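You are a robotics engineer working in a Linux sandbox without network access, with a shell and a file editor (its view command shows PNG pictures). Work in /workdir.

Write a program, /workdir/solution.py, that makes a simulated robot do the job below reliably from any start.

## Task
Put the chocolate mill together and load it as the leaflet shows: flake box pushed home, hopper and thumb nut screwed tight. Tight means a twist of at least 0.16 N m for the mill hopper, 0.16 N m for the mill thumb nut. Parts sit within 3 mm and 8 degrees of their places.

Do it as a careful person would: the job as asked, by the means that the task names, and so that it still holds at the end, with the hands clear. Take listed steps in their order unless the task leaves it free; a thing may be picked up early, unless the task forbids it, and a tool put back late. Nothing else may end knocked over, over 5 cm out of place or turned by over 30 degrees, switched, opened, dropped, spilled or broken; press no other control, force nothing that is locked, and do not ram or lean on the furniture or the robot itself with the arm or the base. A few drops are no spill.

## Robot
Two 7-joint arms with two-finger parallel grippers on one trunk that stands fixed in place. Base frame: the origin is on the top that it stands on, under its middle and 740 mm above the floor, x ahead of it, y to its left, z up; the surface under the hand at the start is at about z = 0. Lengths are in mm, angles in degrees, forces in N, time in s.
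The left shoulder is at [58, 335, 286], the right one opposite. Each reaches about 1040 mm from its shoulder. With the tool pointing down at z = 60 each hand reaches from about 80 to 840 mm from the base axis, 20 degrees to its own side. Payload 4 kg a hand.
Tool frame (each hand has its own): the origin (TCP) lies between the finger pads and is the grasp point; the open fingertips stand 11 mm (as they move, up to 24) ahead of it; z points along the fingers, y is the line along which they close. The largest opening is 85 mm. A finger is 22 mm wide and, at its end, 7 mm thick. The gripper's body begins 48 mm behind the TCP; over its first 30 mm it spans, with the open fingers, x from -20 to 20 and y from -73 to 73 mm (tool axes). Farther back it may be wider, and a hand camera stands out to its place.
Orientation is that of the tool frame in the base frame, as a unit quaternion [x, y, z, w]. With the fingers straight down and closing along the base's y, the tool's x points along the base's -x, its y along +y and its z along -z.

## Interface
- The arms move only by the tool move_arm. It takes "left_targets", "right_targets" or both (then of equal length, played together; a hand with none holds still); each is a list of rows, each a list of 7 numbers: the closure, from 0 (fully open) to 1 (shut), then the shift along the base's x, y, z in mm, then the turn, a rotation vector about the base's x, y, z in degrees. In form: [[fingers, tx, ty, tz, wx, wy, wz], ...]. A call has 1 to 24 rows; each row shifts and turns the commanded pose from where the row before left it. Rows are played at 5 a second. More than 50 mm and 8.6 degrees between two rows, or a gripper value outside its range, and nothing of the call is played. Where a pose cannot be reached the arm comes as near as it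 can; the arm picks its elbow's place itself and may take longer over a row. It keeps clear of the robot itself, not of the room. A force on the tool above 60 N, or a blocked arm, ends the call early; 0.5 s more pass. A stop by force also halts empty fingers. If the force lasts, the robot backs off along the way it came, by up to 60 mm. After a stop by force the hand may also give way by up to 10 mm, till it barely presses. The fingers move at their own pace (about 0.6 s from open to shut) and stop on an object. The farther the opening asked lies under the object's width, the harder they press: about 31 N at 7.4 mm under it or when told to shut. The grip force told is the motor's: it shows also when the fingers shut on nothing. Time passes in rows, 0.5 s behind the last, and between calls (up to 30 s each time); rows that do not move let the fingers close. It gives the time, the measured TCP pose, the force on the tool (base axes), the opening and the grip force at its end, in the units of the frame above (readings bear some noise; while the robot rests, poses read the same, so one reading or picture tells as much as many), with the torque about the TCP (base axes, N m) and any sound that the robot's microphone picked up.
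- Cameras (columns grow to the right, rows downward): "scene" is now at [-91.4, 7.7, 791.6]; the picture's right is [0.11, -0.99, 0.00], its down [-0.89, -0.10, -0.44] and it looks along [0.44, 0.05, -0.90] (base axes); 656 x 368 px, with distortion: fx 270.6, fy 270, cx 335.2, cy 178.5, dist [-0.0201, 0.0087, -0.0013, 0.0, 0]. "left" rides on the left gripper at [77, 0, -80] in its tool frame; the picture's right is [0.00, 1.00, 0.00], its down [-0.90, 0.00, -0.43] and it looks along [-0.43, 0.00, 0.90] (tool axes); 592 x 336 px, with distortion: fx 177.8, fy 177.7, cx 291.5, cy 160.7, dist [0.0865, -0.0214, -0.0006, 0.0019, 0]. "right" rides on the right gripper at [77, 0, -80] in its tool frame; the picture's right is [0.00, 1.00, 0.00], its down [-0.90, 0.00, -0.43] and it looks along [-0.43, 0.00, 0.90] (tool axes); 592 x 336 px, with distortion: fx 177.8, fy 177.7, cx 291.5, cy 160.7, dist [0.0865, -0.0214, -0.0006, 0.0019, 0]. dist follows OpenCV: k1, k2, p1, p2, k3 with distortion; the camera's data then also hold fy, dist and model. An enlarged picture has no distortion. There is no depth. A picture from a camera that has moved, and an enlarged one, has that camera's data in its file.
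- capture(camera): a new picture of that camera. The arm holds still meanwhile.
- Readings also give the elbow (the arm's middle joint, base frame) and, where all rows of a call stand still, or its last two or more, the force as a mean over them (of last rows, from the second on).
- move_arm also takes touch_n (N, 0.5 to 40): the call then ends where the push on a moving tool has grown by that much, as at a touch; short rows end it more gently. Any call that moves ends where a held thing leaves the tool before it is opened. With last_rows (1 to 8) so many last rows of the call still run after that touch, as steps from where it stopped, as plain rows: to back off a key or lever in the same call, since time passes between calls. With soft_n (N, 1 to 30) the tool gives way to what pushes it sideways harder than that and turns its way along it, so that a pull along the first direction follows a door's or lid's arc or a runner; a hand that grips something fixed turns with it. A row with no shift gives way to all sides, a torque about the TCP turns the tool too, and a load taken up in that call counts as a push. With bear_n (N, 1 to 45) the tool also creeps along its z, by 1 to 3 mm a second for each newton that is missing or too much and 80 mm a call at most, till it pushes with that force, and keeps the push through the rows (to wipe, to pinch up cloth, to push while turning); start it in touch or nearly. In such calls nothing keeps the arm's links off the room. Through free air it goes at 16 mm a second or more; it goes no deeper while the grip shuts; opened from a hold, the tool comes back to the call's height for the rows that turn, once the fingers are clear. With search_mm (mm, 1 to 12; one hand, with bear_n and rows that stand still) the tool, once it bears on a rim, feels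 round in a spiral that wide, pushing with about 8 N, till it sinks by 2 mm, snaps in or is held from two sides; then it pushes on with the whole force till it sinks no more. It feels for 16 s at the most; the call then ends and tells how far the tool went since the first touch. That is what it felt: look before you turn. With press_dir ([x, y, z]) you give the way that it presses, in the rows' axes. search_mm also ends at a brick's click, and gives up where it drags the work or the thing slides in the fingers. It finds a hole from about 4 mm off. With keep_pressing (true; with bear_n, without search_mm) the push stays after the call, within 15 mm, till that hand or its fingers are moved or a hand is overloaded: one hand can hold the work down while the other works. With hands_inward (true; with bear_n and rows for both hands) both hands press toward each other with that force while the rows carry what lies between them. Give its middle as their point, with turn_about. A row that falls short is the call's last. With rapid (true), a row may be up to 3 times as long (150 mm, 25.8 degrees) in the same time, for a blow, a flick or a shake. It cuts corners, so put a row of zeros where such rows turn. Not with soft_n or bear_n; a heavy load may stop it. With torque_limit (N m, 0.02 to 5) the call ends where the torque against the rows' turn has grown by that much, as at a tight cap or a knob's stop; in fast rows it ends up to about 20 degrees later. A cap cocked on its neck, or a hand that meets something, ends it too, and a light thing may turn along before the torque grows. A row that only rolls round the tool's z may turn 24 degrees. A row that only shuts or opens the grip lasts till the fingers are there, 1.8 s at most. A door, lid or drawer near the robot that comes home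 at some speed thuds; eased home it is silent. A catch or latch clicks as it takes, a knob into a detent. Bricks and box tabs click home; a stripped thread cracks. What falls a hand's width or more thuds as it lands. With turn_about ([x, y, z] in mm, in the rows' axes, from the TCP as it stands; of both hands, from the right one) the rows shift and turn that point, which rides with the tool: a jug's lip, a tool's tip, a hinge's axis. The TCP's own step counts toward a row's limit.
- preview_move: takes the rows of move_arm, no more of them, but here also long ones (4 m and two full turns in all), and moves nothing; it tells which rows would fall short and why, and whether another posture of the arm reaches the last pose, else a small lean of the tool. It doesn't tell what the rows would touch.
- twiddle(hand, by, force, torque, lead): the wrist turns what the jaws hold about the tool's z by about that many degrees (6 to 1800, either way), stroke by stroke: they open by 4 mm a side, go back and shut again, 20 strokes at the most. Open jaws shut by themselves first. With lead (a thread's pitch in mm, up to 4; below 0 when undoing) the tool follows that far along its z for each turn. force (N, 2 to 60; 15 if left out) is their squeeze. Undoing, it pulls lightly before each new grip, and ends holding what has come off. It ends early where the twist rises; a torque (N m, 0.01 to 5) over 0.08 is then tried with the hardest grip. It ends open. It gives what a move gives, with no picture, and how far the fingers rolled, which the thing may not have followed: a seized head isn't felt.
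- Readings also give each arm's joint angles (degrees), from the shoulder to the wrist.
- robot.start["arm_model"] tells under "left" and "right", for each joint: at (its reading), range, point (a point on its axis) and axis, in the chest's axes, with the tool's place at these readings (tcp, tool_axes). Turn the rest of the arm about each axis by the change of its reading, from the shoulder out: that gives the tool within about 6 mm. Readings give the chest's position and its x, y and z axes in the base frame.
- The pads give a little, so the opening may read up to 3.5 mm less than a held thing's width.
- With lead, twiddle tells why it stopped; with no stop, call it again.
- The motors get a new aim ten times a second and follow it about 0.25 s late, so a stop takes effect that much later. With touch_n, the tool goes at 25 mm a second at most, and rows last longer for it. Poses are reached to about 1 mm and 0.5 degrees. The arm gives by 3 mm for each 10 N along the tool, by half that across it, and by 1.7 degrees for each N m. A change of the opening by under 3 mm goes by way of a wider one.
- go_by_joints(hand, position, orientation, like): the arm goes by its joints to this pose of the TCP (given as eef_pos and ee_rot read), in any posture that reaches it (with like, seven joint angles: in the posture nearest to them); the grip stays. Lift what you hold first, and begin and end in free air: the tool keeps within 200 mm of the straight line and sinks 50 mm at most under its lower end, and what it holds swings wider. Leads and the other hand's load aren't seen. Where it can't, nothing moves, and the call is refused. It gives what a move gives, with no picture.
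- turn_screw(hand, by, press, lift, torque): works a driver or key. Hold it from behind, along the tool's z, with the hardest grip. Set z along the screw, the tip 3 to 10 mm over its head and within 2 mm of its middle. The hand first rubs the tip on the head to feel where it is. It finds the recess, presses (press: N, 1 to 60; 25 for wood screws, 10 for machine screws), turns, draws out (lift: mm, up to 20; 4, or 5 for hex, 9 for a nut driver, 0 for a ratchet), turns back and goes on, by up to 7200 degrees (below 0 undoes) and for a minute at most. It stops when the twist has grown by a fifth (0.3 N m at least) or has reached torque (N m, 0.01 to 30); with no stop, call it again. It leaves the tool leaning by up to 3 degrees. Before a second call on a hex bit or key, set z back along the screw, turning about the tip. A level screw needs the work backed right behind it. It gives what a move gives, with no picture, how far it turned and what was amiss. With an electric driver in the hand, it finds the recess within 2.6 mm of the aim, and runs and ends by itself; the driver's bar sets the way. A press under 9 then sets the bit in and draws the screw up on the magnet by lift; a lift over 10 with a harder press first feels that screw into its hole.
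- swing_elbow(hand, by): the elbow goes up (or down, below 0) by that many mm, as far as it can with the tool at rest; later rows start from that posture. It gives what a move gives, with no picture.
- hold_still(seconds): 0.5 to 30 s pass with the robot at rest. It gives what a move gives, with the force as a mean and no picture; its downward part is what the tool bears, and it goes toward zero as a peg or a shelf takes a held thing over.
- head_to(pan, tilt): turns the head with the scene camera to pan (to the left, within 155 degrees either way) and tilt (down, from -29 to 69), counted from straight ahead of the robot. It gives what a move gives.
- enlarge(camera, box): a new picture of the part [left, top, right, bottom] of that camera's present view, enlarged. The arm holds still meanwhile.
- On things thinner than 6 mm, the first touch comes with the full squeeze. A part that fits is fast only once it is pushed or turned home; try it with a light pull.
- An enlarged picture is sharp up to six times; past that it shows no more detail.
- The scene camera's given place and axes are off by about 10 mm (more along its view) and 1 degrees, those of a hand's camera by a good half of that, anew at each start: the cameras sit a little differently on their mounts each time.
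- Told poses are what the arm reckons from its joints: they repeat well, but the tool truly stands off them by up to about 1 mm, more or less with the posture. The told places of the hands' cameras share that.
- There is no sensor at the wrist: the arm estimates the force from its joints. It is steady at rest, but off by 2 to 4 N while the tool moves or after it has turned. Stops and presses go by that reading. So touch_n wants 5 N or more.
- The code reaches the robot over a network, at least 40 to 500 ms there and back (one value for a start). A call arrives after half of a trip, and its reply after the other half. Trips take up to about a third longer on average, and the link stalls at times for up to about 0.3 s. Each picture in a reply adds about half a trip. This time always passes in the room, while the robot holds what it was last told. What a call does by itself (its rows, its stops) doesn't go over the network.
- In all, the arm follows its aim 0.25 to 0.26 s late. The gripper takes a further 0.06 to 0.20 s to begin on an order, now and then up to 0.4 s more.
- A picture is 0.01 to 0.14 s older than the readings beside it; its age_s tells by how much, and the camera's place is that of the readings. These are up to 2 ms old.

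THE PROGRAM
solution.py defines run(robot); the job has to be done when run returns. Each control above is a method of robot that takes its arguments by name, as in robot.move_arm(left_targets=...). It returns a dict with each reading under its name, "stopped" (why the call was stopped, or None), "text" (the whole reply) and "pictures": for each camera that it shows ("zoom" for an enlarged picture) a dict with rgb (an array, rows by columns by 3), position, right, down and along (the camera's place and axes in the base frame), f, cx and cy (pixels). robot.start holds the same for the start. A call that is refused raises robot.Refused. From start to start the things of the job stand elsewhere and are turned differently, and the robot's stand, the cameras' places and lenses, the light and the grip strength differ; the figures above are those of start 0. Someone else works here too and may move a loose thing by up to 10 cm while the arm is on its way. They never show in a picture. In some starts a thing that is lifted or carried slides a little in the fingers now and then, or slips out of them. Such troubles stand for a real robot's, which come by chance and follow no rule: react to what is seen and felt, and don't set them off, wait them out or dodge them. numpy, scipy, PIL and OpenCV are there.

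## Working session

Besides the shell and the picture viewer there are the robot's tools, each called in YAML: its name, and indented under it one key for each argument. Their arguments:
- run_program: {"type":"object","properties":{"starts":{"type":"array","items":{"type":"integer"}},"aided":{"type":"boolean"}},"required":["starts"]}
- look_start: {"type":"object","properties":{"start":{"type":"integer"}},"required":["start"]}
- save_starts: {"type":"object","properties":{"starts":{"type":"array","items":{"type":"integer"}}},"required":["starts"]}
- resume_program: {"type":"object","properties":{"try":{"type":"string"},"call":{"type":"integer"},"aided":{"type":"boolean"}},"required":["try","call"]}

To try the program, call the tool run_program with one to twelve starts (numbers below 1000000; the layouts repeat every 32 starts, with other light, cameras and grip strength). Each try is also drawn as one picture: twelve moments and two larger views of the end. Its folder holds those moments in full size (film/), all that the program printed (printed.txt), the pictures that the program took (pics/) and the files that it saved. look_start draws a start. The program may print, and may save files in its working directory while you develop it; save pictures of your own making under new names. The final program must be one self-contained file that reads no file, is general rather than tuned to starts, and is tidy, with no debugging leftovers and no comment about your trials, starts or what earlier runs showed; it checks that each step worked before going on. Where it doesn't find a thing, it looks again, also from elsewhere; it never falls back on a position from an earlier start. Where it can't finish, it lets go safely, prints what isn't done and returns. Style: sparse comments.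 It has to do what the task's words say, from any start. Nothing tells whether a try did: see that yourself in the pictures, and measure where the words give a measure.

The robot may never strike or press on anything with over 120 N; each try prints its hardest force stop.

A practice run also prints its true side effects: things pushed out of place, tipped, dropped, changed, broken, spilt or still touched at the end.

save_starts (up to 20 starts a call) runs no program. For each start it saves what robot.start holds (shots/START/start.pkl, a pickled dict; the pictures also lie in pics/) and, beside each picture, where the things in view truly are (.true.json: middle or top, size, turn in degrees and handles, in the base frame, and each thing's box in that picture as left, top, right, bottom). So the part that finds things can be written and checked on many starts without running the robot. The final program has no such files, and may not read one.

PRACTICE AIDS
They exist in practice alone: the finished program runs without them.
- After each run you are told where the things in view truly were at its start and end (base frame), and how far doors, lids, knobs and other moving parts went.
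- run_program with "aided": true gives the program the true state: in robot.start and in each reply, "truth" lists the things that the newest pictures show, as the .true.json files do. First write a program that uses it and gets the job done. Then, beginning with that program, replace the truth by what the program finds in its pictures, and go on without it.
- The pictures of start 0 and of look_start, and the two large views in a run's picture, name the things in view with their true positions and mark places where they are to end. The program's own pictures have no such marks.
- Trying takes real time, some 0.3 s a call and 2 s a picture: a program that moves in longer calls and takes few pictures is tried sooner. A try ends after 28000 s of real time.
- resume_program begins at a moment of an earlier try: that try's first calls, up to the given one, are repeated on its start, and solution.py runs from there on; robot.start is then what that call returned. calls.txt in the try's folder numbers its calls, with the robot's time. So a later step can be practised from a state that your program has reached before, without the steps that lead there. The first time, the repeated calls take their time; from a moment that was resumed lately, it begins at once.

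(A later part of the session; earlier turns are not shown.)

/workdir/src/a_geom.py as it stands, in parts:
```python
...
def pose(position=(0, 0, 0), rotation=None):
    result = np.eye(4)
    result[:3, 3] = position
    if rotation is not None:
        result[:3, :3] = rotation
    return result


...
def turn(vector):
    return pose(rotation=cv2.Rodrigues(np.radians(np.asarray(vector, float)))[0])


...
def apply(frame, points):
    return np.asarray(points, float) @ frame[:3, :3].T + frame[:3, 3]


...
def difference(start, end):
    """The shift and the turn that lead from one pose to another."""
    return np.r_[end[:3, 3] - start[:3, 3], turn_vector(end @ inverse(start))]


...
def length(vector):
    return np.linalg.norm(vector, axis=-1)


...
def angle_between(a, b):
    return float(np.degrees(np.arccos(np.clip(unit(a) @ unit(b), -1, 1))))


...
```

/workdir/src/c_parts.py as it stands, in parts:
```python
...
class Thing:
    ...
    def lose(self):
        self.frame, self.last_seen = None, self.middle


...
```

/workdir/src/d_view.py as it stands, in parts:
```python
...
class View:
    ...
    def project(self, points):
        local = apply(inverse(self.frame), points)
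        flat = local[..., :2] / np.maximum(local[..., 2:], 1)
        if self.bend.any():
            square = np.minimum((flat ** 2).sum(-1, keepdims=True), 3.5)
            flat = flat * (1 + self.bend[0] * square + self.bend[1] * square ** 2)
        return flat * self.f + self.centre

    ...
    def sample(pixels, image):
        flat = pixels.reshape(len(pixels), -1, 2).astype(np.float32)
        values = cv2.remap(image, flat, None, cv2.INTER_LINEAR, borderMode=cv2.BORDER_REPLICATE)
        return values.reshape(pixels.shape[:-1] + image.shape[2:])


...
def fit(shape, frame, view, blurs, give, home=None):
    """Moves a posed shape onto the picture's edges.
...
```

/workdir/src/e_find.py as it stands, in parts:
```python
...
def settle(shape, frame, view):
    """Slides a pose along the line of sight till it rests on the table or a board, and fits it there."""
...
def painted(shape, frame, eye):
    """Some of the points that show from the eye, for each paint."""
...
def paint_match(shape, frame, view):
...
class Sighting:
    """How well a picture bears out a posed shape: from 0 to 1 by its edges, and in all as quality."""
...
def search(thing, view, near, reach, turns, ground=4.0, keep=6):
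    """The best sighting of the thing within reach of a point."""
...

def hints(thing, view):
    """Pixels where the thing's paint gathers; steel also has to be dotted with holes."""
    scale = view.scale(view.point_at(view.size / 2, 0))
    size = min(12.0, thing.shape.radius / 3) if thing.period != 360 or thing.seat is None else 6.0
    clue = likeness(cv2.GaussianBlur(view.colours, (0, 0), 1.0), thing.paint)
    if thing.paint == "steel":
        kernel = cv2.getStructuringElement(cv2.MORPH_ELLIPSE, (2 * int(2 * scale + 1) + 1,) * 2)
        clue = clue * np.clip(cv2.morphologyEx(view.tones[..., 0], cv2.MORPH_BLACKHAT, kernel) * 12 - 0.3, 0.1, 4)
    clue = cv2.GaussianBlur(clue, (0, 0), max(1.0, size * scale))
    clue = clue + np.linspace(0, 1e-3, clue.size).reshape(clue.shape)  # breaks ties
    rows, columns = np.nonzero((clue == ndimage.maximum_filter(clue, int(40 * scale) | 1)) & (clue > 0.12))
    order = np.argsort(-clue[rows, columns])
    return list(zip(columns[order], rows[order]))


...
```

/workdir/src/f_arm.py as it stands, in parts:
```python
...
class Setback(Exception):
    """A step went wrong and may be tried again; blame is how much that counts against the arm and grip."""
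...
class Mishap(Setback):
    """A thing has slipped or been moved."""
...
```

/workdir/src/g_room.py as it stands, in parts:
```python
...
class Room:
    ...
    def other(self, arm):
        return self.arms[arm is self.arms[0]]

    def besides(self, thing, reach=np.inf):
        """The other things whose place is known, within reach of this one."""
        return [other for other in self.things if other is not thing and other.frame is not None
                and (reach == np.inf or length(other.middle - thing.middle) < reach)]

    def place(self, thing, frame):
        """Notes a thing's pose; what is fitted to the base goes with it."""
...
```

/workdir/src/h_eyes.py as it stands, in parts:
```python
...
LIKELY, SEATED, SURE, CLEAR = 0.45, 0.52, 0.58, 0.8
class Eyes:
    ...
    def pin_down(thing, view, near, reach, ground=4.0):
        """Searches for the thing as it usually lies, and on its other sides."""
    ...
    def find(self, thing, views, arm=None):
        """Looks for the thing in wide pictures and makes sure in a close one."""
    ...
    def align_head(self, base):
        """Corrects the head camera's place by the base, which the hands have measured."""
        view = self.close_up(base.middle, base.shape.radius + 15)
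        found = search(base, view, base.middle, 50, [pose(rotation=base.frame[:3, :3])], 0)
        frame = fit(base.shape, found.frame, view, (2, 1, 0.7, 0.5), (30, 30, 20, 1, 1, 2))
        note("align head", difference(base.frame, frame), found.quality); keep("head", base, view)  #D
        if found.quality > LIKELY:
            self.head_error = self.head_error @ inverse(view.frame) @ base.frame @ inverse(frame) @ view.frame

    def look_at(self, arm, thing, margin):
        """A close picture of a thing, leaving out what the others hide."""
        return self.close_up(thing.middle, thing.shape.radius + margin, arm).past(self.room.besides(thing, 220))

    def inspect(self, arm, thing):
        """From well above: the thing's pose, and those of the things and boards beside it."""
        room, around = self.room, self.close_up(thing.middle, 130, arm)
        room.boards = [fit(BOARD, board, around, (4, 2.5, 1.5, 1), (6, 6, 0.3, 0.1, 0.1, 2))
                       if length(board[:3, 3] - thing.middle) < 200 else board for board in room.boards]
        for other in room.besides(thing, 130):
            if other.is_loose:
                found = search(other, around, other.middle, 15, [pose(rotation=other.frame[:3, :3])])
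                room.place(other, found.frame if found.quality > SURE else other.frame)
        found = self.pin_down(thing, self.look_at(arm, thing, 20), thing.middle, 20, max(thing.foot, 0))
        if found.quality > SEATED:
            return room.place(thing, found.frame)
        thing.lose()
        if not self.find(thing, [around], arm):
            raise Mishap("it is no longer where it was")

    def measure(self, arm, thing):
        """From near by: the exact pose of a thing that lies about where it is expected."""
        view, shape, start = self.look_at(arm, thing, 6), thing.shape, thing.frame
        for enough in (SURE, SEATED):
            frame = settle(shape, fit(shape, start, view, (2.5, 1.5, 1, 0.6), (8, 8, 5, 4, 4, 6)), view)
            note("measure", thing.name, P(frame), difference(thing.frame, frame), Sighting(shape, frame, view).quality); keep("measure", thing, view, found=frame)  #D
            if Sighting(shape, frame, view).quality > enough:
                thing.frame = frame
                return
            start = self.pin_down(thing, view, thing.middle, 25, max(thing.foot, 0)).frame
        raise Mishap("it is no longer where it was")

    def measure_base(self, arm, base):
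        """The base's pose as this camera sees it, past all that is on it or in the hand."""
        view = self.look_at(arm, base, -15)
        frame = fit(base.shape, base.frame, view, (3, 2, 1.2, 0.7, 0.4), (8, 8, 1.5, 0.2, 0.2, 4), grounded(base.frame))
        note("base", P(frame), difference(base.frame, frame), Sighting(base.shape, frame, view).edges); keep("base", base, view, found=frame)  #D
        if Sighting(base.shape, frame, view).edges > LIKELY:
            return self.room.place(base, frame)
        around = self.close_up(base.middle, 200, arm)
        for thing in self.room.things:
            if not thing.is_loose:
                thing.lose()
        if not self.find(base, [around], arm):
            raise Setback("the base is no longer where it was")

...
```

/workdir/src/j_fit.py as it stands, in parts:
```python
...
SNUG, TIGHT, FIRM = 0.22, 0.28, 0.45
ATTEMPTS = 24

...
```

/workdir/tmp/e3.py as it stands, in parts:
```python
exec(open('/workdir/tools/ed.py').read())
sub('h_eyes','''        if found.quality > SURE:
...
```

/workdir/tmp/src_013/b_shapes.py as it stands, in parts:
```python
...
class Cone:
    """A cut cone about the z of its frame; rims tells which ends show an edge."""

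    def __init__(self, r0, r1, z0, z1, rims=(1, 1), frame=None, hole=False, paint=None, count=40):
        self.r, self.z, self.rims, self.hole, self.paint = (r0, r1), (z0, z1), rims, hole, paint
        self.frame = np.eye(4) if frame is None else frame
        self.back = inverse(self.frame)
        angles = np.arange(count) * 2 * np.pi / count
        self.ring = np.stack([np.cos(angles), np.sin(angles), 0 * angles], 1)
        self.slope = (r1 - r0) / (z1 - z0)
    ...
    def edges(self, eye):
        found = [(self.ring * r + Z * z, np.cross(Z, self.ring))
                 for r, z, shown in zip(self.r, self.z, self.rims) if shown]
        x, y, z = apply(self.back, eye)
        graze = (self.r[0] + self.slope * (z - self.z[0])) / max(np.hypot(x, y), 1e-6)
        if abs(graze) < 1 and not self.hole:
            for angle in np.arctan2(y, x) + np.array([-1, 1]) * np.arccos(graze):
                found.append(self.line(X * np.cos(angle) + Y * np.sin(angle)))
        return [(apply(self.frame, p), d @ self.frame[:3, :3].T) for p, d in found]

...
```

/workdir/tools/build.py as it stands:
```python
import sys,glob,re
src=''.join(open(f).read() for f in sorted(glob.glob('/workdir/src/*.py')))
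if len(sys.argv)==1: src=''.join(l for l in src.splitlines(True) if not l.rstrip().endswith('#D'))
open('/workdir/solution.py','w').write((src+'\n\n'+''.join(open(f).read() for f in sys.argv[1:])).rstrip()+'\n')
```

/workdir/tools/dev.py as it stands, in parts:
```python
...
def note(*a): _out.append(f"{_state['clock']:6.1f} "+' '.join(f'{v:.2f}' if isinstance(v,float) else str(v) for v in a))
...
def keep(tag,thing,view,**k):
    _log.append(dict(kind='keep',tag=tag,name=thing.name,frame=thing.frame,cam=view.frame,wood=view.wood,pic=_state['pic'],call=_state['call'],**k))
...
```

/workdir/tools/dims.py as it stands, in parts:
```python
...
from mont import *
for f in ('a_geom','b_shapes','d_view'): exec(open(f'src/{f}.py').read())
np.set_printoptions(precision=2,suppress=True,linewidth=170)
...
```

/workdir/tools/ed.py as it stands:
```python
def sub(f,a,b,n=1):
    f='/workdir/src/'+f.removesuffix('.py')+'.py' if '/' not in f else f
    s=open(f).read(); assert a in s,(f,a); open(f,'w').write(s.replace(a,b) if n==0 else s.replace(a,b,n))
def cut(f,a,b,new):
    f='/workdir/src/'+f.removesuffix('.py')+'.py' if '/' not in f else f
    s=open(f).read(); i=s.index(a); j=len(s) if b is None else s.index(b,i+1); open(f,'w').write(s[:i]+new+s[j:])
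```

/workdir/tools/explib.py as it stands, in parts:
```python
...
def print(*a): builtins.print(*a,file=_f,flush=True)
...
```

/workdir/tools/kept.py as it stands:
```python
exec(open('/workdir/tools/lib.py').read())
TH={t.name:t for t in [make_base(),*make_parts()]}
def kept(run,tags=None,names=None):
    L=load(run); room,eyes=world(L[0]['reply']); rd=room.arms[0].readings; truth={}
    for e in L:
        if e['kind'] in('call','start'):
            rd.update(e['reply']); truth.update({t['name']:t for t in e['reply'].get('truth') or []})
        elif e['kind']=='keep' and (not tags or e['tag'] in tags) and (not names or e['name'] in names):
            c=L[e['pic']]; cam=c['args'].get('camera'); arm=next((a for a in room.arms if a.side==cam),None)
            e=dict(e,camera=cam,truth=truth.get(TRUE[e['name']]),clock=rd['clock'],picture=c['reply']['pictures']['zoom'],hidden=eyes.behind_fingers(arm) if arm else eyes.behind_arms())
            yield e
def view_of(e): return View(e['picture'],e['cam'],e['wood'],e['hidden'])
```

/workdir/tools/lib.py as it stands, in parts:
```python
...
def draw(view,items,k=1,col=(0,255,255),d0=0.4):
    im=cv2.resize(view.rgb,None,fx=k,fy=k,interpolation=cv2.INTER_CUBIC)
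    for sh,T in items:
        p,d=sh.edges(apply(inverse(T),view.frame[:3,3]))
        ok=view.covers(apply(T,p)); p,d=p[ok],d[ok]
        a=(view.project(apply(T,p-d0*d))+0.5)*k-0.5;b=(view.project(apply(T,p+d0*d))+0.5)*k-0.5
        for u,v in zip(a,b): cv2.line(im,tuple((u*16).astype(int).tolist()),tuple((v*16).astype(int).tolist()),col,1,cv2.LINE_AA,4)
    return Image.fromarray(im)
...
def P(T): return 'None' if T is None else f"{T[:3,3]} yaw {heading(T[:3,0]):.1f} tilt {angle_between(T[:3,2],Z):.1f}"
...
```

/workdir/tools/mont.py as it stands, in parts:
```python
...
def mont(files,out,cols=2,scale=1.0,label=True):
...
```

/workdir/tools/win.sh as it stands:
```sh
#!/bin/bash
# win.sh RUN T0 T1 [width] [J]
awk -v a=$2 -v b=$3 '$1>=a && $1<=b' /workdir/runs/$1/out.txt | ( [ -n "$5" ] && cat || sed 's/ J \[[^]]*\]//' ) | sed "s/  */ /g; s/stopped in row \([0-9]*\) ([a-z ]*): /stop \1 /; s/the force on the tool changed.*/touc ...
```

```bash
cd /workdir && cat > tmp/k3.py <<'EOF'
exec(open('/workdir/tools/kept.py').read())
E=[e for e in kept('019_start34',['pin','measure'],['grating disc']) if e['clock']>170]; ims=[]; th=TH['grating disc']; sh=th.shape
F=E[0]['found'][0]
for e in E:
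    if length(e['near']-e['truth']['centre'])>30 if 'near' in e else False: continue
    v=view_of(e)
    rests=[turn(Z*s)@r for r in th.rests for s in range(0,360,8)]
    s=search(th,v,np.array(e['truth']['centre']),15,rests); f=s.frame
    det={str(p):np.median(v.sample(v.project(q),v.colours),0).round(2) for p,q in painted(sh,f,v.frame[:3,3]).items()}
    print(len(ims),e['clock'],e['camera'],e['tag'],P(f),'edges %.2f paint %.2f q %.2f'%(s.edges,paint_match(sh,f,v),s.quality),e['truth']['centre'],det)
    ims.append(draw(v,[(sh,f)]) if len(ims)%2==0 else Image.fromarray(v.rgb))
    if len(ims)>5: break
mont(ims,'/workdir/tmp/a.png',3,0.85)
EOF
python3 tmp/k3.py; grep -v "   # " runs/019_start34/out.txt | tail -22 | cut -c1-160
```

```text
0 173.6 scene pin [317.34 242.87  22.  ] yaw 17.8 tilt 135.5 edges 0.85 paint 0.97 q 0.85 [321.0, 238.0, 12.0] {'steel': array([ 0.07, -0.12, -0.17,  0.  ], dtype=float32)}
1 182.7 left pin [318.7  242.87  19.85] yaw 23.2 tilt 135.2 edges 0.77 paint 0.10 q 0.27 [321.0, 238.0, 12.0] {'steel': array([-0.16, -0.01, -0.03,  0.  ], dtype=float32)}
2 188.2 left pin [318.34 243.3   19.89] yaw 27.5 tilt 134.6 edges 0.60 paint 0.21 q 0.32 [321.0, 238.0, 12.0] {'steel': array([-0.12, -0.07, -0.12,  0.  ], dtype=float32)}
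3 193.0 scene pin [317.28 242.84  22.13] yaw 17.8 tilt 135.5 edges 0.86 paint 0.93 q 0.86 [321.0, 238.0, 12.0] {'steel': array([ 0.07, -0.12, -0.17,  0.  ], dtype=float32)}
4 201.9 left pin [319.04 243.26  20.16] yaw 23.2 tilt 135.1 edges 0.76 paint 0.10 q 0.27 [321.0, 238.0, 12.0] {'steel': array([-0.21, -0.01,  0.  ,  0.  ], dtype=float32)}
5 207.3 left pin [317.92 243.78  20.33] yaw 23.5 tilt 134.9 edges 0.70 paint 0.16 q 0.32 [321.0, 238.0, 12.0] {'steel': array([-0.21, -0.07, -0.11,  0.  ], dtype=float32)}
 336.6 pin grating disc [192.39 -14.24   8.75] yaw -1.3 tilt 13.8 0.31
 336.6 pin grating disc [351.78 318.97  17.09] yaw 3.0 tilt 28.7 0.16
 336.6 pin grating disc [409.69 429.14  10.2 ] yaw 1.1 tilt 14.3 0.15
 336.6 SETBACK grating disc it is no longer where it was
 340.4 leads grating disc [(0.38, [340.0, 325.0]), (0.3, [417.0, 419.0]), (0.2, [492.0, 311.0]), (0.2, [473.0, 318.0])]
 340.4 pin grating disc [349.77 314.24  16.42] yaw -2.6 tilt 29.8 0.12
 340.4 pin grating disc [412.1  431.91  17.2 ] yaw 3.7 tilt 29.7 0.14
 340.4 pin grating disc [477.25 294.8   16.31] yaw -1.9 tilt 31.9 0.09
 345.2 leads grating disc [(0.81, [326.0, 246.0]), (0.79, [325.0, 246.0]), (0.44, [427.0, 254.0]), (0.43, [-4.0, 37.0]), (0.42, [741.0, 152.0])]
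 345.2 pin grating disc [317.28 242.82  22.14] yaw 17.9 tilt 135.4 0.85
 354.2 pin grating disc [319.22 243.23  19.18] yaw 11.8 tilt 135.0 0.75
 354.2 GRIP grating disc right 54 8.40 [323.53 244.37  33.09] yaw 122.7 tilt 161.4
 357.5 measure grating disc [318.65 243.68  19.83] yaw 15.9 tilt 137.5 [-0.57  0.45 -0.5   2.88 -0.89  4.26] 0.92
 357.5 GRIP grating disc right 54 9.40 [318.82 246.37  32.9 ] yaw 118.3 tilt 166.4
 359.8 measure grating disc [319.13 242.85  19.06] yaw 16.7 tilt 139.1 [ 0.49 -0.83 -0.77  1.67  0.22  0.89] 0.81
 374.0 load grating disc [ 1.11 -0.33 -1.46  0.67 -1.02  0.39] 0.66 (0, 0, 0)
 390.0 pin grating disc [419.4  299.56  31.26] yaw -127.7 tilt 138.2 0.77
 390.0 GRIP grating disc right 54 6.40 [410.85 301.74  42.1 ] yaw 147.0 tilt 144.6
 392.1 measure grating disc [424.46 297.3   27.35] yaw -127.9 tilt 138.4 [ 5.06 -2.26 -3.91  0.01 -0.24 -0.23] 0.77
 392.1 GRIP grating disc right 54 6.40 [415.87 299.51  38.16] yaw 146.7 tilt 144.4
 394.0 measure grating disc [423.8  297.41  27.32] yaw -128.0 tilt 138.5 [-0.67  0.11 -0.03 -0.02 -0.09 -0.08] 0.77
 409.8 load grating disc [-0.21 -0.6  -0.02  0.   -0.02  0.  ] 0.75 (0, 0, 0)
```

View /workdir/tmp/a.png

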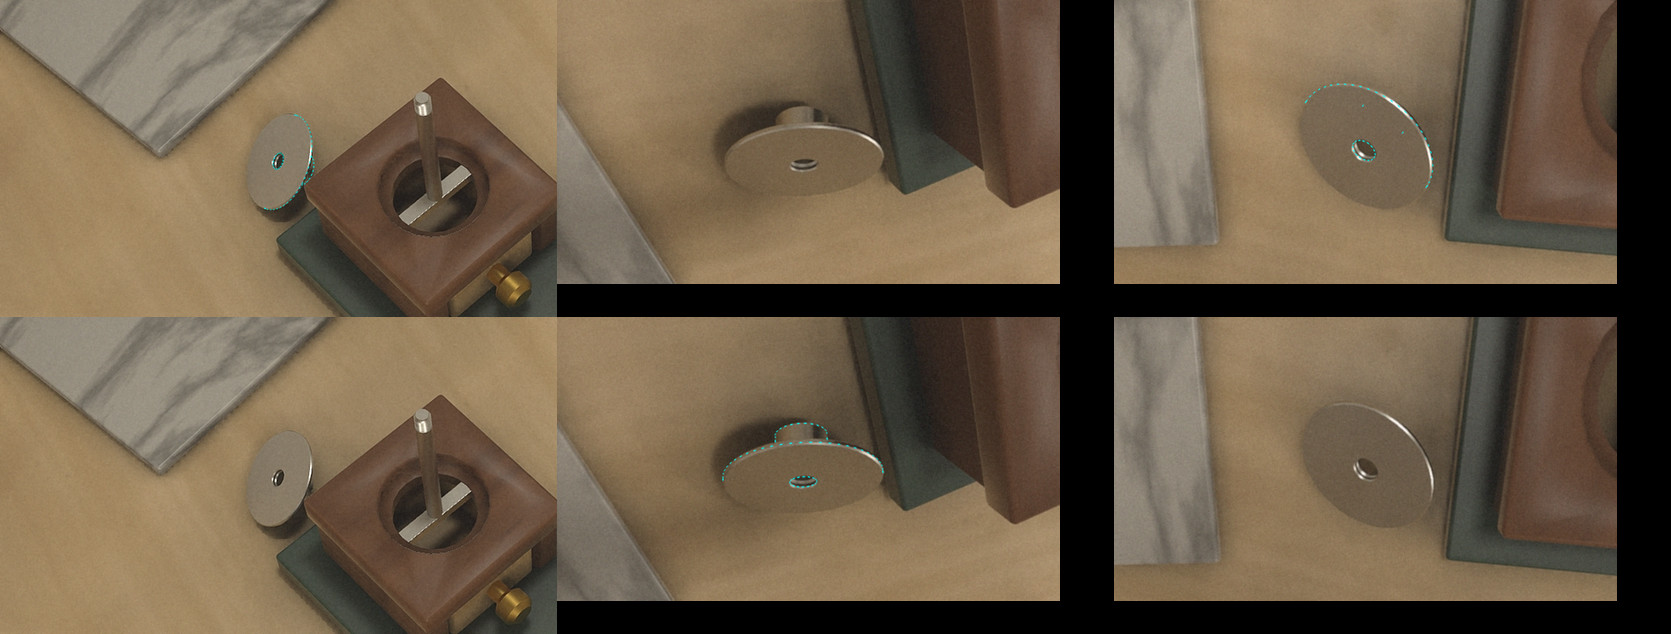

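```bash
cd /workdir && cat > tmp/e4.py <<'EOF'
exec(open('/workdir/tools/ed.py').read())
sub('b_shapes','''        found = [(self.ring * r + Z * z, np.cross(Z, self.ring))
                 for r, z, shown in zip(self.r, self.z, self.rims) if shown]
        x, y, z = apply(self.back, eye)
''','''        x, y, z = apply(self.back, eye)
        found = [(self.ring * r + Z * end, np.cross(Z, self.ring))
                 for r, end, shown in zip(self.r, self.z, self.rims) if shown or z < end == 0]
''')
sub('b_shapes','rims tells which ends show an edge."""','rims tells which ends show an edge, as a foot does from below."""')
cut('h_eyes','''        for other in room.besides(thing, 130):''','''    def measure_base(''','''        for other in room.besides(thing, 130):
            if other.is_loose and (found := search_again(other, around, 15)).quality > SURE:
                room.place(other, found.frame)
        view = self.look_at(arm, thing, 20)
        found = self.pin_down(thing, view, thing.middle, 20, max(thing.foot, 0))
        # Bare metal may mirror the table, so its edges are enough if it lies as it did.
        if found.quality > SEATED or (found := search_again(thing, view, 15)).edges > SURE:
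            return room.place(thing, found.frame)
        thing.lose()
        if not self.find(thing, [around], arm):
            raise Setback("it is no longer where it was")

    def measure(self, arm, thing):
        """From near by: the exact pose of a thing that lies about where it is expected."""
        view, shape = self.look_at(arm, thing, 6), thing.shape

        def settled(start):
            frame = settle(shape, fit(shape, start, view, (2.5, 1.5, 1, 0.6), (8, 8, 5, 4, 4, 6)), view)
            note("measure", thing.name, P(frame), difference(thing.frame, frame), Sighting(shape, frame, view).edges, Sighting(shape, frame, view).quality); keep("measure", thing, view, found=frame)  #D
            return Sighting(shape, frame, view)

        found = settled(thing.frame)
        if found.edges < SURE:
            found = settled(self.pin_down(thing, view, thing.middle, 25, max(thing.foot, 0)).frame)
            if found.quality < SEATED:
                raise Mishap("it is no longer where it was")
        thing.frame = found.frame

''')
sub('e_find','''def hints(thing, view):''','''def search_again(thing, view, reach):
    """The best sighting of the thing near its known place, turned as it was."""
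    return search(thing, view, thing.middle, reach, [pose(rotation=thing.frame[:3, :3])], max(thing.foot, 0))


def hints(thing, view):''')
sub('h_eyes','search(base, view, base.middle, 50, [pose(rotation=base.frame[:3, :3])], 0)','search_again(base, view, 50)')
sub('j_fit','ATTEMPTS = 24','ATTEMPTS = 40')
EOF
python3 tmp/e4.py; python3 tools/build.py tools/dev.py; python3 tmp/k3.py | cut -c1-140; grep -n "search(base" src/*.py
cat > tmp/k4.py <<'EOF'
exec(open('/workdir/tools/kept.py').read())
# edges of first-pass measures against the true error
for d in sorted(glob.glob('/workdir/runs/01[569]_*')):
    run=os.path.basename(d); seen=set()
    for e in kept(run,['measure']):
        if e['pic'] in seen: continue
        seen.add(e['pic']); v=view_of(e); sh=TH[e['name']].shape; s=Sighting(sh,e['found'],v); err=length((apply(e['found'],sh.middle)-e['truth']['centre'])[:2])
        if (s.edges>SURE)!=(s.quality>SURE) or (err>4 and s.edges>0.4): print(run,e['clock'],e['name'],'edges %.2f q %.2f err %.1f'%(s.edges,s.quality,err),'tilt %.0f'%angle_between(e['found'][:3,2],Z))
EOF
python3 tmp/k4.py | grep -v 016_start32
```

```text
0 173.6 scene pin [317.18 242.64  22.3 ] yaw 15.6 tilt 138.7 edges 0.74 paint 0.99 q 0.74 [321.0, 238.0, 12.0] {'steel': array([ 0.08, -0.12
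1 182.7 left pin [318.48 242.92  19.69] yaw 26.3 tilt 137.7 edges 0.65 paint 0.10 q 0.23 [321.0, 238.0, 12.0] {'steel': array([-0.16, -0.01,
2 188.2 left pin [318.15 243.44  20.22] yaw 18.9 tilt 137.1 edges 0.63 paint 0.15 q 0.27 [321.0, 238.0, 12.0] {'steel': array([-0.13, -0.07,
3 193.0 scene pin [317.41 242.75  21.81] yaw 30.6 tilt 138.7 edges 0.75 paint 0.98 q 0.75 [321.0, 238.0, 12.0] {'steel': array([ 0.08, -0.12
4 201.9 left pin [318.74 243.36  19.9 ] yaw 26.2 tilt 137.8 edges 0.65 paint 0.10 q 0.23 [321.0, 238.0, 12.0] {'steel': array([-0.2 ,  0.  ,
5 207.3 left pin [317.8  243.87  20.21] yaw 15.3 tilt 136.9 edges 0.61 paint 0.17 q 0.29 [321.0, 238.0, 12.0] {'steel': array([-0.2 , -0.07,
src/i_job.py:89:            frame = search(base, view, base.middle, 45, [pose(rotation=base.frame[:3, :3])], 0).frame
019_start42 100.2 flake box edges 0.51 q 0.49 err 23.3 tilt 0
```

```bash
cd /workdir && sed -i 's/frame = search(base, view, base.middle, 45, \[pose(rotation=base.frame\[:3, :3\])\], 0).frame/frame = search_again(base, view, 45).frame/' src/i_job.py && python3 tools/build.py tools/dev.py; grep -E "GRIP|SETBACK|load|LINE|SEAT" runs/019_start46/out.txt | cut -c1-170 | head -60
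```

```text
  84.1 GRIP crank right 11.60 4.40 [ 292.68 -226.17   41.72] yaw -6.6 tilt 178.9
 103.2 load crank [-0.97 -0.5   0.97  2.83 -1.88  0.19] 0.80 (0, 0, 0)
 123.1 GRIP flake box left 57 -1.10 [340.91 277.34  42.02] yaw 179.2 tilt 178.6
 123.1 SETBACK flake box the left arm finds no clear way
 143.5 GRIP flake box right 57 -0.26 [341.9  278.8   43.97] yaw 179.5 tilt 172.4
 155.2 SETBACK flake box the right hand can't place it as it holds it
 155.2 SETBACK flake box the right hand can't place it as it holds it
 175.2 load flake box [-0.45  0.38 -0.3  -0.19 -0.12 -0.4 ] 0.63 (0, 0, 0)
 194.7 GRIP flake box left 57 -0.26 [387.64 232.81  43.35] yaw 60.2 tilt 169.6
 212.2 load flake box [ 1.12  0.48  1.36 -0.13  2.26 -0.43] 0.69 (0, 0, 0)
 212.2 LINE UP flake box [ 0.21 -0.18 -0.91  0.02 -0.02  0.72] held [-18.43  -0.05  40.11] 12.20
 234.6 SEAT flake box [-0.29  0.15 -0.06  0.19 -0.07 -0.27] 0.85
 248.8 GRIP grating disc right 17.80 -0.60 [413.89 -86.2   32.86] yaw 30.0 tilt 179.2
 260.4 load grating disc [-0.81  0.33  0.6   0.11  0.12  0.  ] 0.73 (0, 0, 0)
 260.4 LINE UP grating disc [-0.22 -0.6   0.53  0.06  0.04 -1.18] held [-0.59  0.27 33.  ] 0.27
 274.1 SEAT grating disc [ 0.18 -0.02 -0.85  0.05 -0.05 -0.  ] 0.87
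 285.5 GRIP hopper left 59 -0.80 [473.57 153.35  59.86] yaw -30.0 tilt 179.8
 298.6 load hopper [-0.44  0.44 -0.56  0.18 -0.26 -0.01] 0.79 (0, 0, 0)
 298.6 LINE UP hopper [ 0.79 -0.75 -0.1  -0.05 -0.02  0.58] held [-0.55 -0.25 51.43] 0.48
 381.1 SEAT hopper [-0.02 -0.28  1.28  0.17  0.11 -0.02] 0.86
 392.3 GRIP chocolate wheel right 45.20 -0.60 [ 422.5  -400.44   39.02] yaw -15.0 tilt 179.5
 403.6 load chocolate wheel [ 0.33  0.16 -0.18 -0.12 -0.55 -0.  ] 0.84 (0, 0, 0)
 403.6 LINE UP chocolate wheel [-0.1   1.72 -0.1   0.07 -0.05 -0.49] held [-0.08  0.2  39.03] 0.64
 414.0 SEAT chocolate wheel [-0.01  0.1  -0.36 -0.08  0.04  0.  ] 0.81
 420.1 GRIP press plate right 24 0.00 [ 258.63 -387.76   48.8 ] yaw -15.6 tilt 165.6
 434.7 load press plate [-0.18 -0.45  0.51  0.56  1.52  2.38] 0.78 (0, 0, 0)
 443.7 GRIP press plate right 14.40 -0.55 [ 400.79 -179.64   65.07] yaw 0.7 tilt 179.6
 456.1 load press plate [ 1.31 -0.31  1.77  0.21  0.73 -0.68] 0.82 (0, 0, 0)
 456.1 LINE UP press plate [ 0.24 -0.16 -0.33 -0.21 -0.04  0.13] held [ 1.71  0.32 67.67] 1.19
 469.7 SEAT press plate [ 0.   -0.04  0.54  0.24 -0.02 -0.37] 0.73
 482.6 SETBACK crank it lies otherwise than it seemed
 489.1 GRIP crank left 11.60 3.60 [238.67  95.03  31.77] yaw -122.8 tilt 162.9
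 506.9 load crank [-2.57 -0.6  -0.73  0.39  2.06 -1.01] 0.80 (0, 0, 0)
 519.6 SETBACK crank it lies otherwise than it seemed
 528.4 GRIP crank left 22 4.50 [320.39 158.72  37.45] yaw -128.8 tilt 166.9
 550.0 load crank [-0.04  0.31 -0.05  0.04  0.47 -0.2 ] 0.75 (0, 0, 0)
 562.2 GRIP crank left 22 -0.80 [342.93 186.95  54.17] yaw -26.2 tilt 179.6
 575.3 load crank [ 0.01 -0.04  0.01  0.5  -0.21 -0.09] 0.77 (0, 0, 0)
 579.5 SETBACK crank it slipped out of the fingers
 585.9 GRIP crank left 26 -0.45 [368.57 136.66  35.1 ] yaw -63.2 tilt 179.8
 595.9 SETBACK crank it slipped out of the fingers
 614.2 GRIP crank right 26 -0.45 [366.9  135.18  34.52] yaw 114.2 tilt 179.6
 625.1 SETBACK crank it slipped out of the fingers
 638.2 GRIP crank left 26 -0.45 [368.8  134.92  34.92] yaw -65.9 tilt 179.3
 653.8 load crank [-0.3  -0.03 -0.12  0.38 -0.6   0.  ] 0.76 (0, 0, 0)
 653.8 LINE UP crank [ 1.   -1.4  -0.6   0.06 -0.16  0.86] held [ 2.3  -0.25 26.28] 0.67
 664.6 SEAT crank [-0.41  0.62  2.9  -0.3  10.07 -0.66] 0.87
 679.8 GRIP thumb nut right 30 -0.60 [ 462.45 -307.84   28.94] yaw 45.0 tilt 178.9
 692.4 load thumb nut [-0.7   0.21  0.12 -0.32 -0.3   0.  ] 0.85 (0, 0, 0)
 692.4 LINE UP thumb nut [-0.34  1.77 -0.29  0.02  0.12 -0.7 ] held [-0.3   0.4  28.92] 0.53
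 908.4 SEAT thumb nut [ 0.08 -0.55  0.33  0.12  0.   -0.  ] 0.87
```

```bash
cd /workdir && cat tools/slips.py tools/replay.py; python3 tools/slips.py 015 016 019 2>&1 | cut -c1-200 | tail -50; tools/win.sh 019_start46 112 156 200 J
```

```text
import sys,glob,re
for d in sorted(sum((glob.glob(f'/workdir/runs/{a}*/out.txt') for a in sys.argv[1:]),[])):
    L=open(d).read().split('\n')
    for i,l in enumerate(L):
        m=re.search(r'SETBACK (.*) it slipped',l)
        if m:
            name=m.group(1)
            mv=[x for x in L[:i] if '   # ' in x]
            g=max(j for j in range(i) if 'GRIP' in L[j])
            nxt=[x for x in L[i:] if f'measure {name}' in x or f'SEAT {name}' in x][:1]
            print(d.split('/')[3],name,'after %.0fs'%(float(l.split()[0])-float(L[g].split()[0])),re.search(r'\[[^\]]*\]',mv[-1]).group(0),'->',re.sub(' +',' ',nxt[0].replace(name,''))[:62] if nxt else None)
# replay.py RUN CALL [SETBACK substring] -> tmp/state_RUN.pkl (state just before that call / at that setback)
import sys,pickle,glob,numpy as np,os
run=sys.argv[1]; N=int(sys.argv[2]); pat=sys.argv[3] if len(sys.argv)>3 else None
d=glob.glob(f'/workdir/runs/*{run}')[0]; L=pickle.load(open(d+'/log.pkl','rb')); G={}
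exec(open(d+'/solution.py').read(),G)
class Stop(BaseException): pass
calls=[e for e in L if e['kind'] in('call','refused')]
class R:
    start=L[0]['reply']; n=0
    class Refused(Exception): pass
    def __getattr__(s,name):
        def f(**k):
            if s.n+1>=N or s.n>=len(calls): raise Stop
            e=calls[s.n]; s.n+=1
            if e['name']!=name: print('DIVERGED',s.n,name,e['name']); raise Stop
            if e['kind']=='refused': raise s.Refused(e['text'])
            return e['reply']
        return f
def note(*a):
    if pat and a[0]=='SETBACK' and pat in str(a[2]): raise Stop
G['note']=note; G['keep']=lambda *a,**k:None
r=R(); w=G['Fitter'](r)
try: w.assemble()
except Stop: pass
rd={k:v for k,v in w.arms[0].readings.items()}
pickle.dump(dict(start=r.start,readings=rd,walls=w.room.walls,leaflet=w.room.leaflet,boards=w.room.boards,things=[(t.frame,t.fitted,t.seat) for t in w.room.things],
  arms=[(a.rest,a.mount,a.opening,a.load and a.load.name,a.held) for a in w.arms],truth={t['name']:t for e in [L[0]]+calls[:r.n] for t in (e.get('reply') or {}).get('truth') or []}),open(f'/workdir/tmp/state_{run}.pkl','wb'))
print('stopped at',r.n,[round(x[1]) for x in w.room.walls],w.room.walls[1][0],[(b[:2,3].round(1),round(G['heading'](b[:3,0]),1)) for b in w.room.boards])
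015_start11 flake box after 14s [459.4, 251.5, 118.1] ->  102.0 measure [470.49 249.63 0. ] yaw 84.1 tilt 0.0 [ 0.37 0.
015_start11 flake box after 11s [452.0, 251.4, 116.7] ->  134.2 measure [466.98 253.71 0. ] yaw 81.9 tilt 0.0 [ 3.41 2.
015_start11 grating disc after 11s [648.5, 501.8, 88.4] ->  267.5 measure [650.25 501.34 0. ] yaw 0.0 tilt 0.0 [ 0.5 -0.0
015_start13 grating disc after 9s [362.9, -111.7, 90.7] ->  145.8 measure [ 362.71 -111.7 0. ] yaw -0.0 tilt 0.0 [ 0.57 0
015_start3 hopper after 10s [350.0, 292.3, 110.7] ->  182.2 measure [347.37 295.07 7.6 ] yaw 0.0 tilt 0.0 [ 0.25 0.
015_start7 grating disc after 11s [17.7, 139.3, 89.8] ->  242.6 measure [ 16.84 134.39 0. ] yaw -0.0 tilt 0.0 [-0.68 -0
015_start7 chocolate wheel after 21s [289.2, -47.0, 280.4] ->  512.9 measure [298. -65.91 -0. ] yaw -0.0 tilt 0.0 [-0.01 -0.
015_start7 chocolate wheel after 14s [298.4, -66.7, 89.8] ->  553.0 measure [298.9 -67.34 -0. ] yaw -0.0 tilt 0.0 [ 0.19 0.
016_start15 crank after 13s [353.9, -153.6, 231.9] ->  405.6 measure [ 408.17 -306.28 7.8 ] yaw 20.1 tilt 0.0 [ 0.03
016_start15 crank after 10s [343.9, -366.5, 115.1] ->  449.4 measure [ 347.51 -365.46 7.8 ] yaw -151.4 tilt 0.0 [ 0.
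016_start15 crank after 16s [319.5, -352.9, 112.0] ->  570.0 measure [ 319.85 -349.5 7.8 ] yaw -90.3 tilt 0.0 [ 0.73
016_start33 hopper after 11s [180.5, 120.7, 102.2] ->  209.2 measure [189.37 119.66 -0.4 ] yaw 0.0 tilt 0.0 [-0.23 0
016_start33 chocolate wheel after 12s [241.7, -28.1, 219.6] ->  326.8 SEAT [ 0.47 0.08 26.37 -0.12 0.09 -0.01] 0.42
016_start36 chocolate wheel after 10s [379.8, -267.4, 89.9] ->  348.5 measure [ 375.64 -264.56 4.37] yaw 2.4 tilt 12.2 [ 0.38
016_start36 thumb nut after 9s [301.0, -139.4, 82.6] ->  530.9 measure [ 301. -141.88 8. ] yaw -0.0 tilt 0.0 [ 0.62 -0
016_start41 grating disc after 14s [266.2, -155.3, 199.6] ->  240.8 SEAT [ 1.37 0.05 7.43 -0.06 0.17 0.01] 0.45
019_start14 hopper after 12s [473.1, 154.2, 105.8] ->  254.1 measure [470.26 149.84 7.6 ] yaw 0.0 tilt 0.0 [-0.22 -0
019_start14 crank after 11s [361.8, 59.6, 168.1] ->  556.3 measure [376.63 115.15 7.8 ] yaw 108.3 tilt 0.0 [ 0.16 
019_start14 crank after 12s [375.3, 118.3, 135.0] ->  583.5 measure [380.03 96.22 7.8 ] yaw 104.3 tilt 0.0 [ 0.42 0
019_start14 thumb nut after 11s [460.7, -307.5, 75.0] ->  637.6 measure [ 460.88 -306.75 -0. ] yaw 0.0 tilt 0.0 [-0.58 
019_start34 grating disc after 11s [345.5, 162.5, 205.7] ->  138.4 SEAT [ 0.22 -0.1 11.52 -0.02 -0.12 -0. ] 0.33
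019_start34 grating disc after 9s [291.7, 147.7, 221.9] ->  159.9 SEAT [ 0.16 -0.19 11.85 -0.16 -0.05 -0.01] 0.31
019_start46 crank after 17s [344.5, 188.1, 74.3] ->  589.1 measure [369.84 135.02 7.8 ] yaw 116.9 tilt 0.0 [-0.07 
019_start46 crank after 10s [368.4, 138.0, 118.1] ->  618.1 measure [368.57 132.32 7.8 ] yaw 114.3 tilt 0.0 [ 0.48 
019_start46 crank after 11s [368.7, 135.2, 125.7] ->  641.3 measure [369.54 132.56 7.8 ] yaw 114.4 tilt 0.0 [-0.75 
019_start64 crank after 11s [209.3, -255.2, 124.9] ->  465.3 measure [ 200.37 -252.99 13.46] yaw -32.6 tilt 90.1 [ 0
 113.4 # 65 r 12 [546.0, -252.3, 382.4] F [0.5, 0.9, -0.8] Mz -0.15 w 21.20 0.00 J [10, 24, 26, 68, -33, 95, 38] 
 116.2 # 66 r 11 [326.2, -516.2, 693.3] F [2.2, -0.5, -0.7] Mz -0.25 w 21.20 0.20 J [11, -11, 26, 49, 16, 105, -10] 
 119.3 # 67 l 12 [473.7, 290.4, 428.1] F [0.6, -4.9, 0.6] Mz 0.30 w 85.20 0.00 J [25, 0, 19, 87, 2, 75, 84] 
 123.1 # 68 l 12 [354.3, 275.9, 176.9] F [1.8, -1.4, 0.1] Mz -0.04 w 85.20 0.00 J [24, 9, 14, 124, 0, 47, 171] 
 123.1 pin flake box [365.01 276.2 8.57] yaw -90.8 tilt 1.4 0.77
 123.1 GRIP flake box left 57 -1.10 [340.91 277.34 42.02] yaw 179.2 tilt 178.6
 123.1 SETBACK flake box the left arm finds no clear way
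 132.0 # 71 l 12 [472.8, 291.9, 428.6] F [-0.1, -5.7, 0.3] Mz 0.26 w 85.20 0.10 J [26, 0, 20, 87, 1, 75, 84] 
 135.0 # 72 l 12 [385.3, 329.8, 692.7] F [0.9, -6.0, -1.7] Mz 0.50 w 85.20 0.10 J [24, -9, 15, 49, 8, 104, -4] 
 138.9 # 73 r 12 [608.8, -166.0, 476.1] F [2.3, -2.1, -0.9] Mz -0.16 w 84.80 0.00 J [23, 26, 21, 45, -17, 94, 47] 
 141.9 # 74 r 12 [406.7, 240.4, 197.7] F [0.3, -2.3, -2.5] Mz 0.00 w 85.20 0.20 J [55, 54, 2, 42, -12, 82, 76] 
 143.5 # 75 r 1 [374.4, 262.2, 173.9] F [0.5, -1.4, -1.1] Mz 0.07 w 84.80 0.10 J [58, 57, 1, 39, -11, 83, 78] 
 143.5 pin flake box [365.54 278.39 9.76] yaw -90.4 tilt 2.4 0.77
 143.5 GRIP flake box right 57 -0.26 [341.9 278.8 43.97] yaw 179.5 tilt 172.4
 147.9 # 78 r 6 [348.3, 279.3, 93.0] F [0.2, -1.1, -2.0] Mz 0.22 w 84.80 0.10 J [60, 66, -6, 34, -2, 84, 117] 
 147.9 measure flake box [364.66 278.23 8. ] yaw -90.7 tilt 0.0 [-0.88 -0.16 -1.76 0.42 2.36 -0.25] 0.75
 149.6 # 80 r 3 [350.0, 278.2, 80.9] F [0.2, -1.8, -1.7] Mz 0.32 w 70.00 0.20 J [59, 68, -7, 33, -3, 84, 118] 
 151.8 # 81 r 8 T [342.4, 278.5, 43.2] F [0.2, 0.0, 0.8] Mz -0.06 w 70.00 0.00 J [60, 69, -4, 37, -5, 79, 119] 
 153.4 # 82 r 1 [342.4, 278.3, 43.7] F [0.1, -0.1, 0.0] Mz -0.05 w 57.20 34.50 J [60, 69, -4, 37, -5, 79, 119] 
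 155.2 # 83 r 6 [342.2, 277.7, 126.3] F [-0.9, -0.4, -1.9] Mz -0.10 w 57.20 34.00 J [60, 65, -5, 30, -4, 89, 118] 
 155.2 SETBACK flake box the right hand can't place it as it holds it
 155.2 SETBACK flake box the right hand can't place it as it holds it
```

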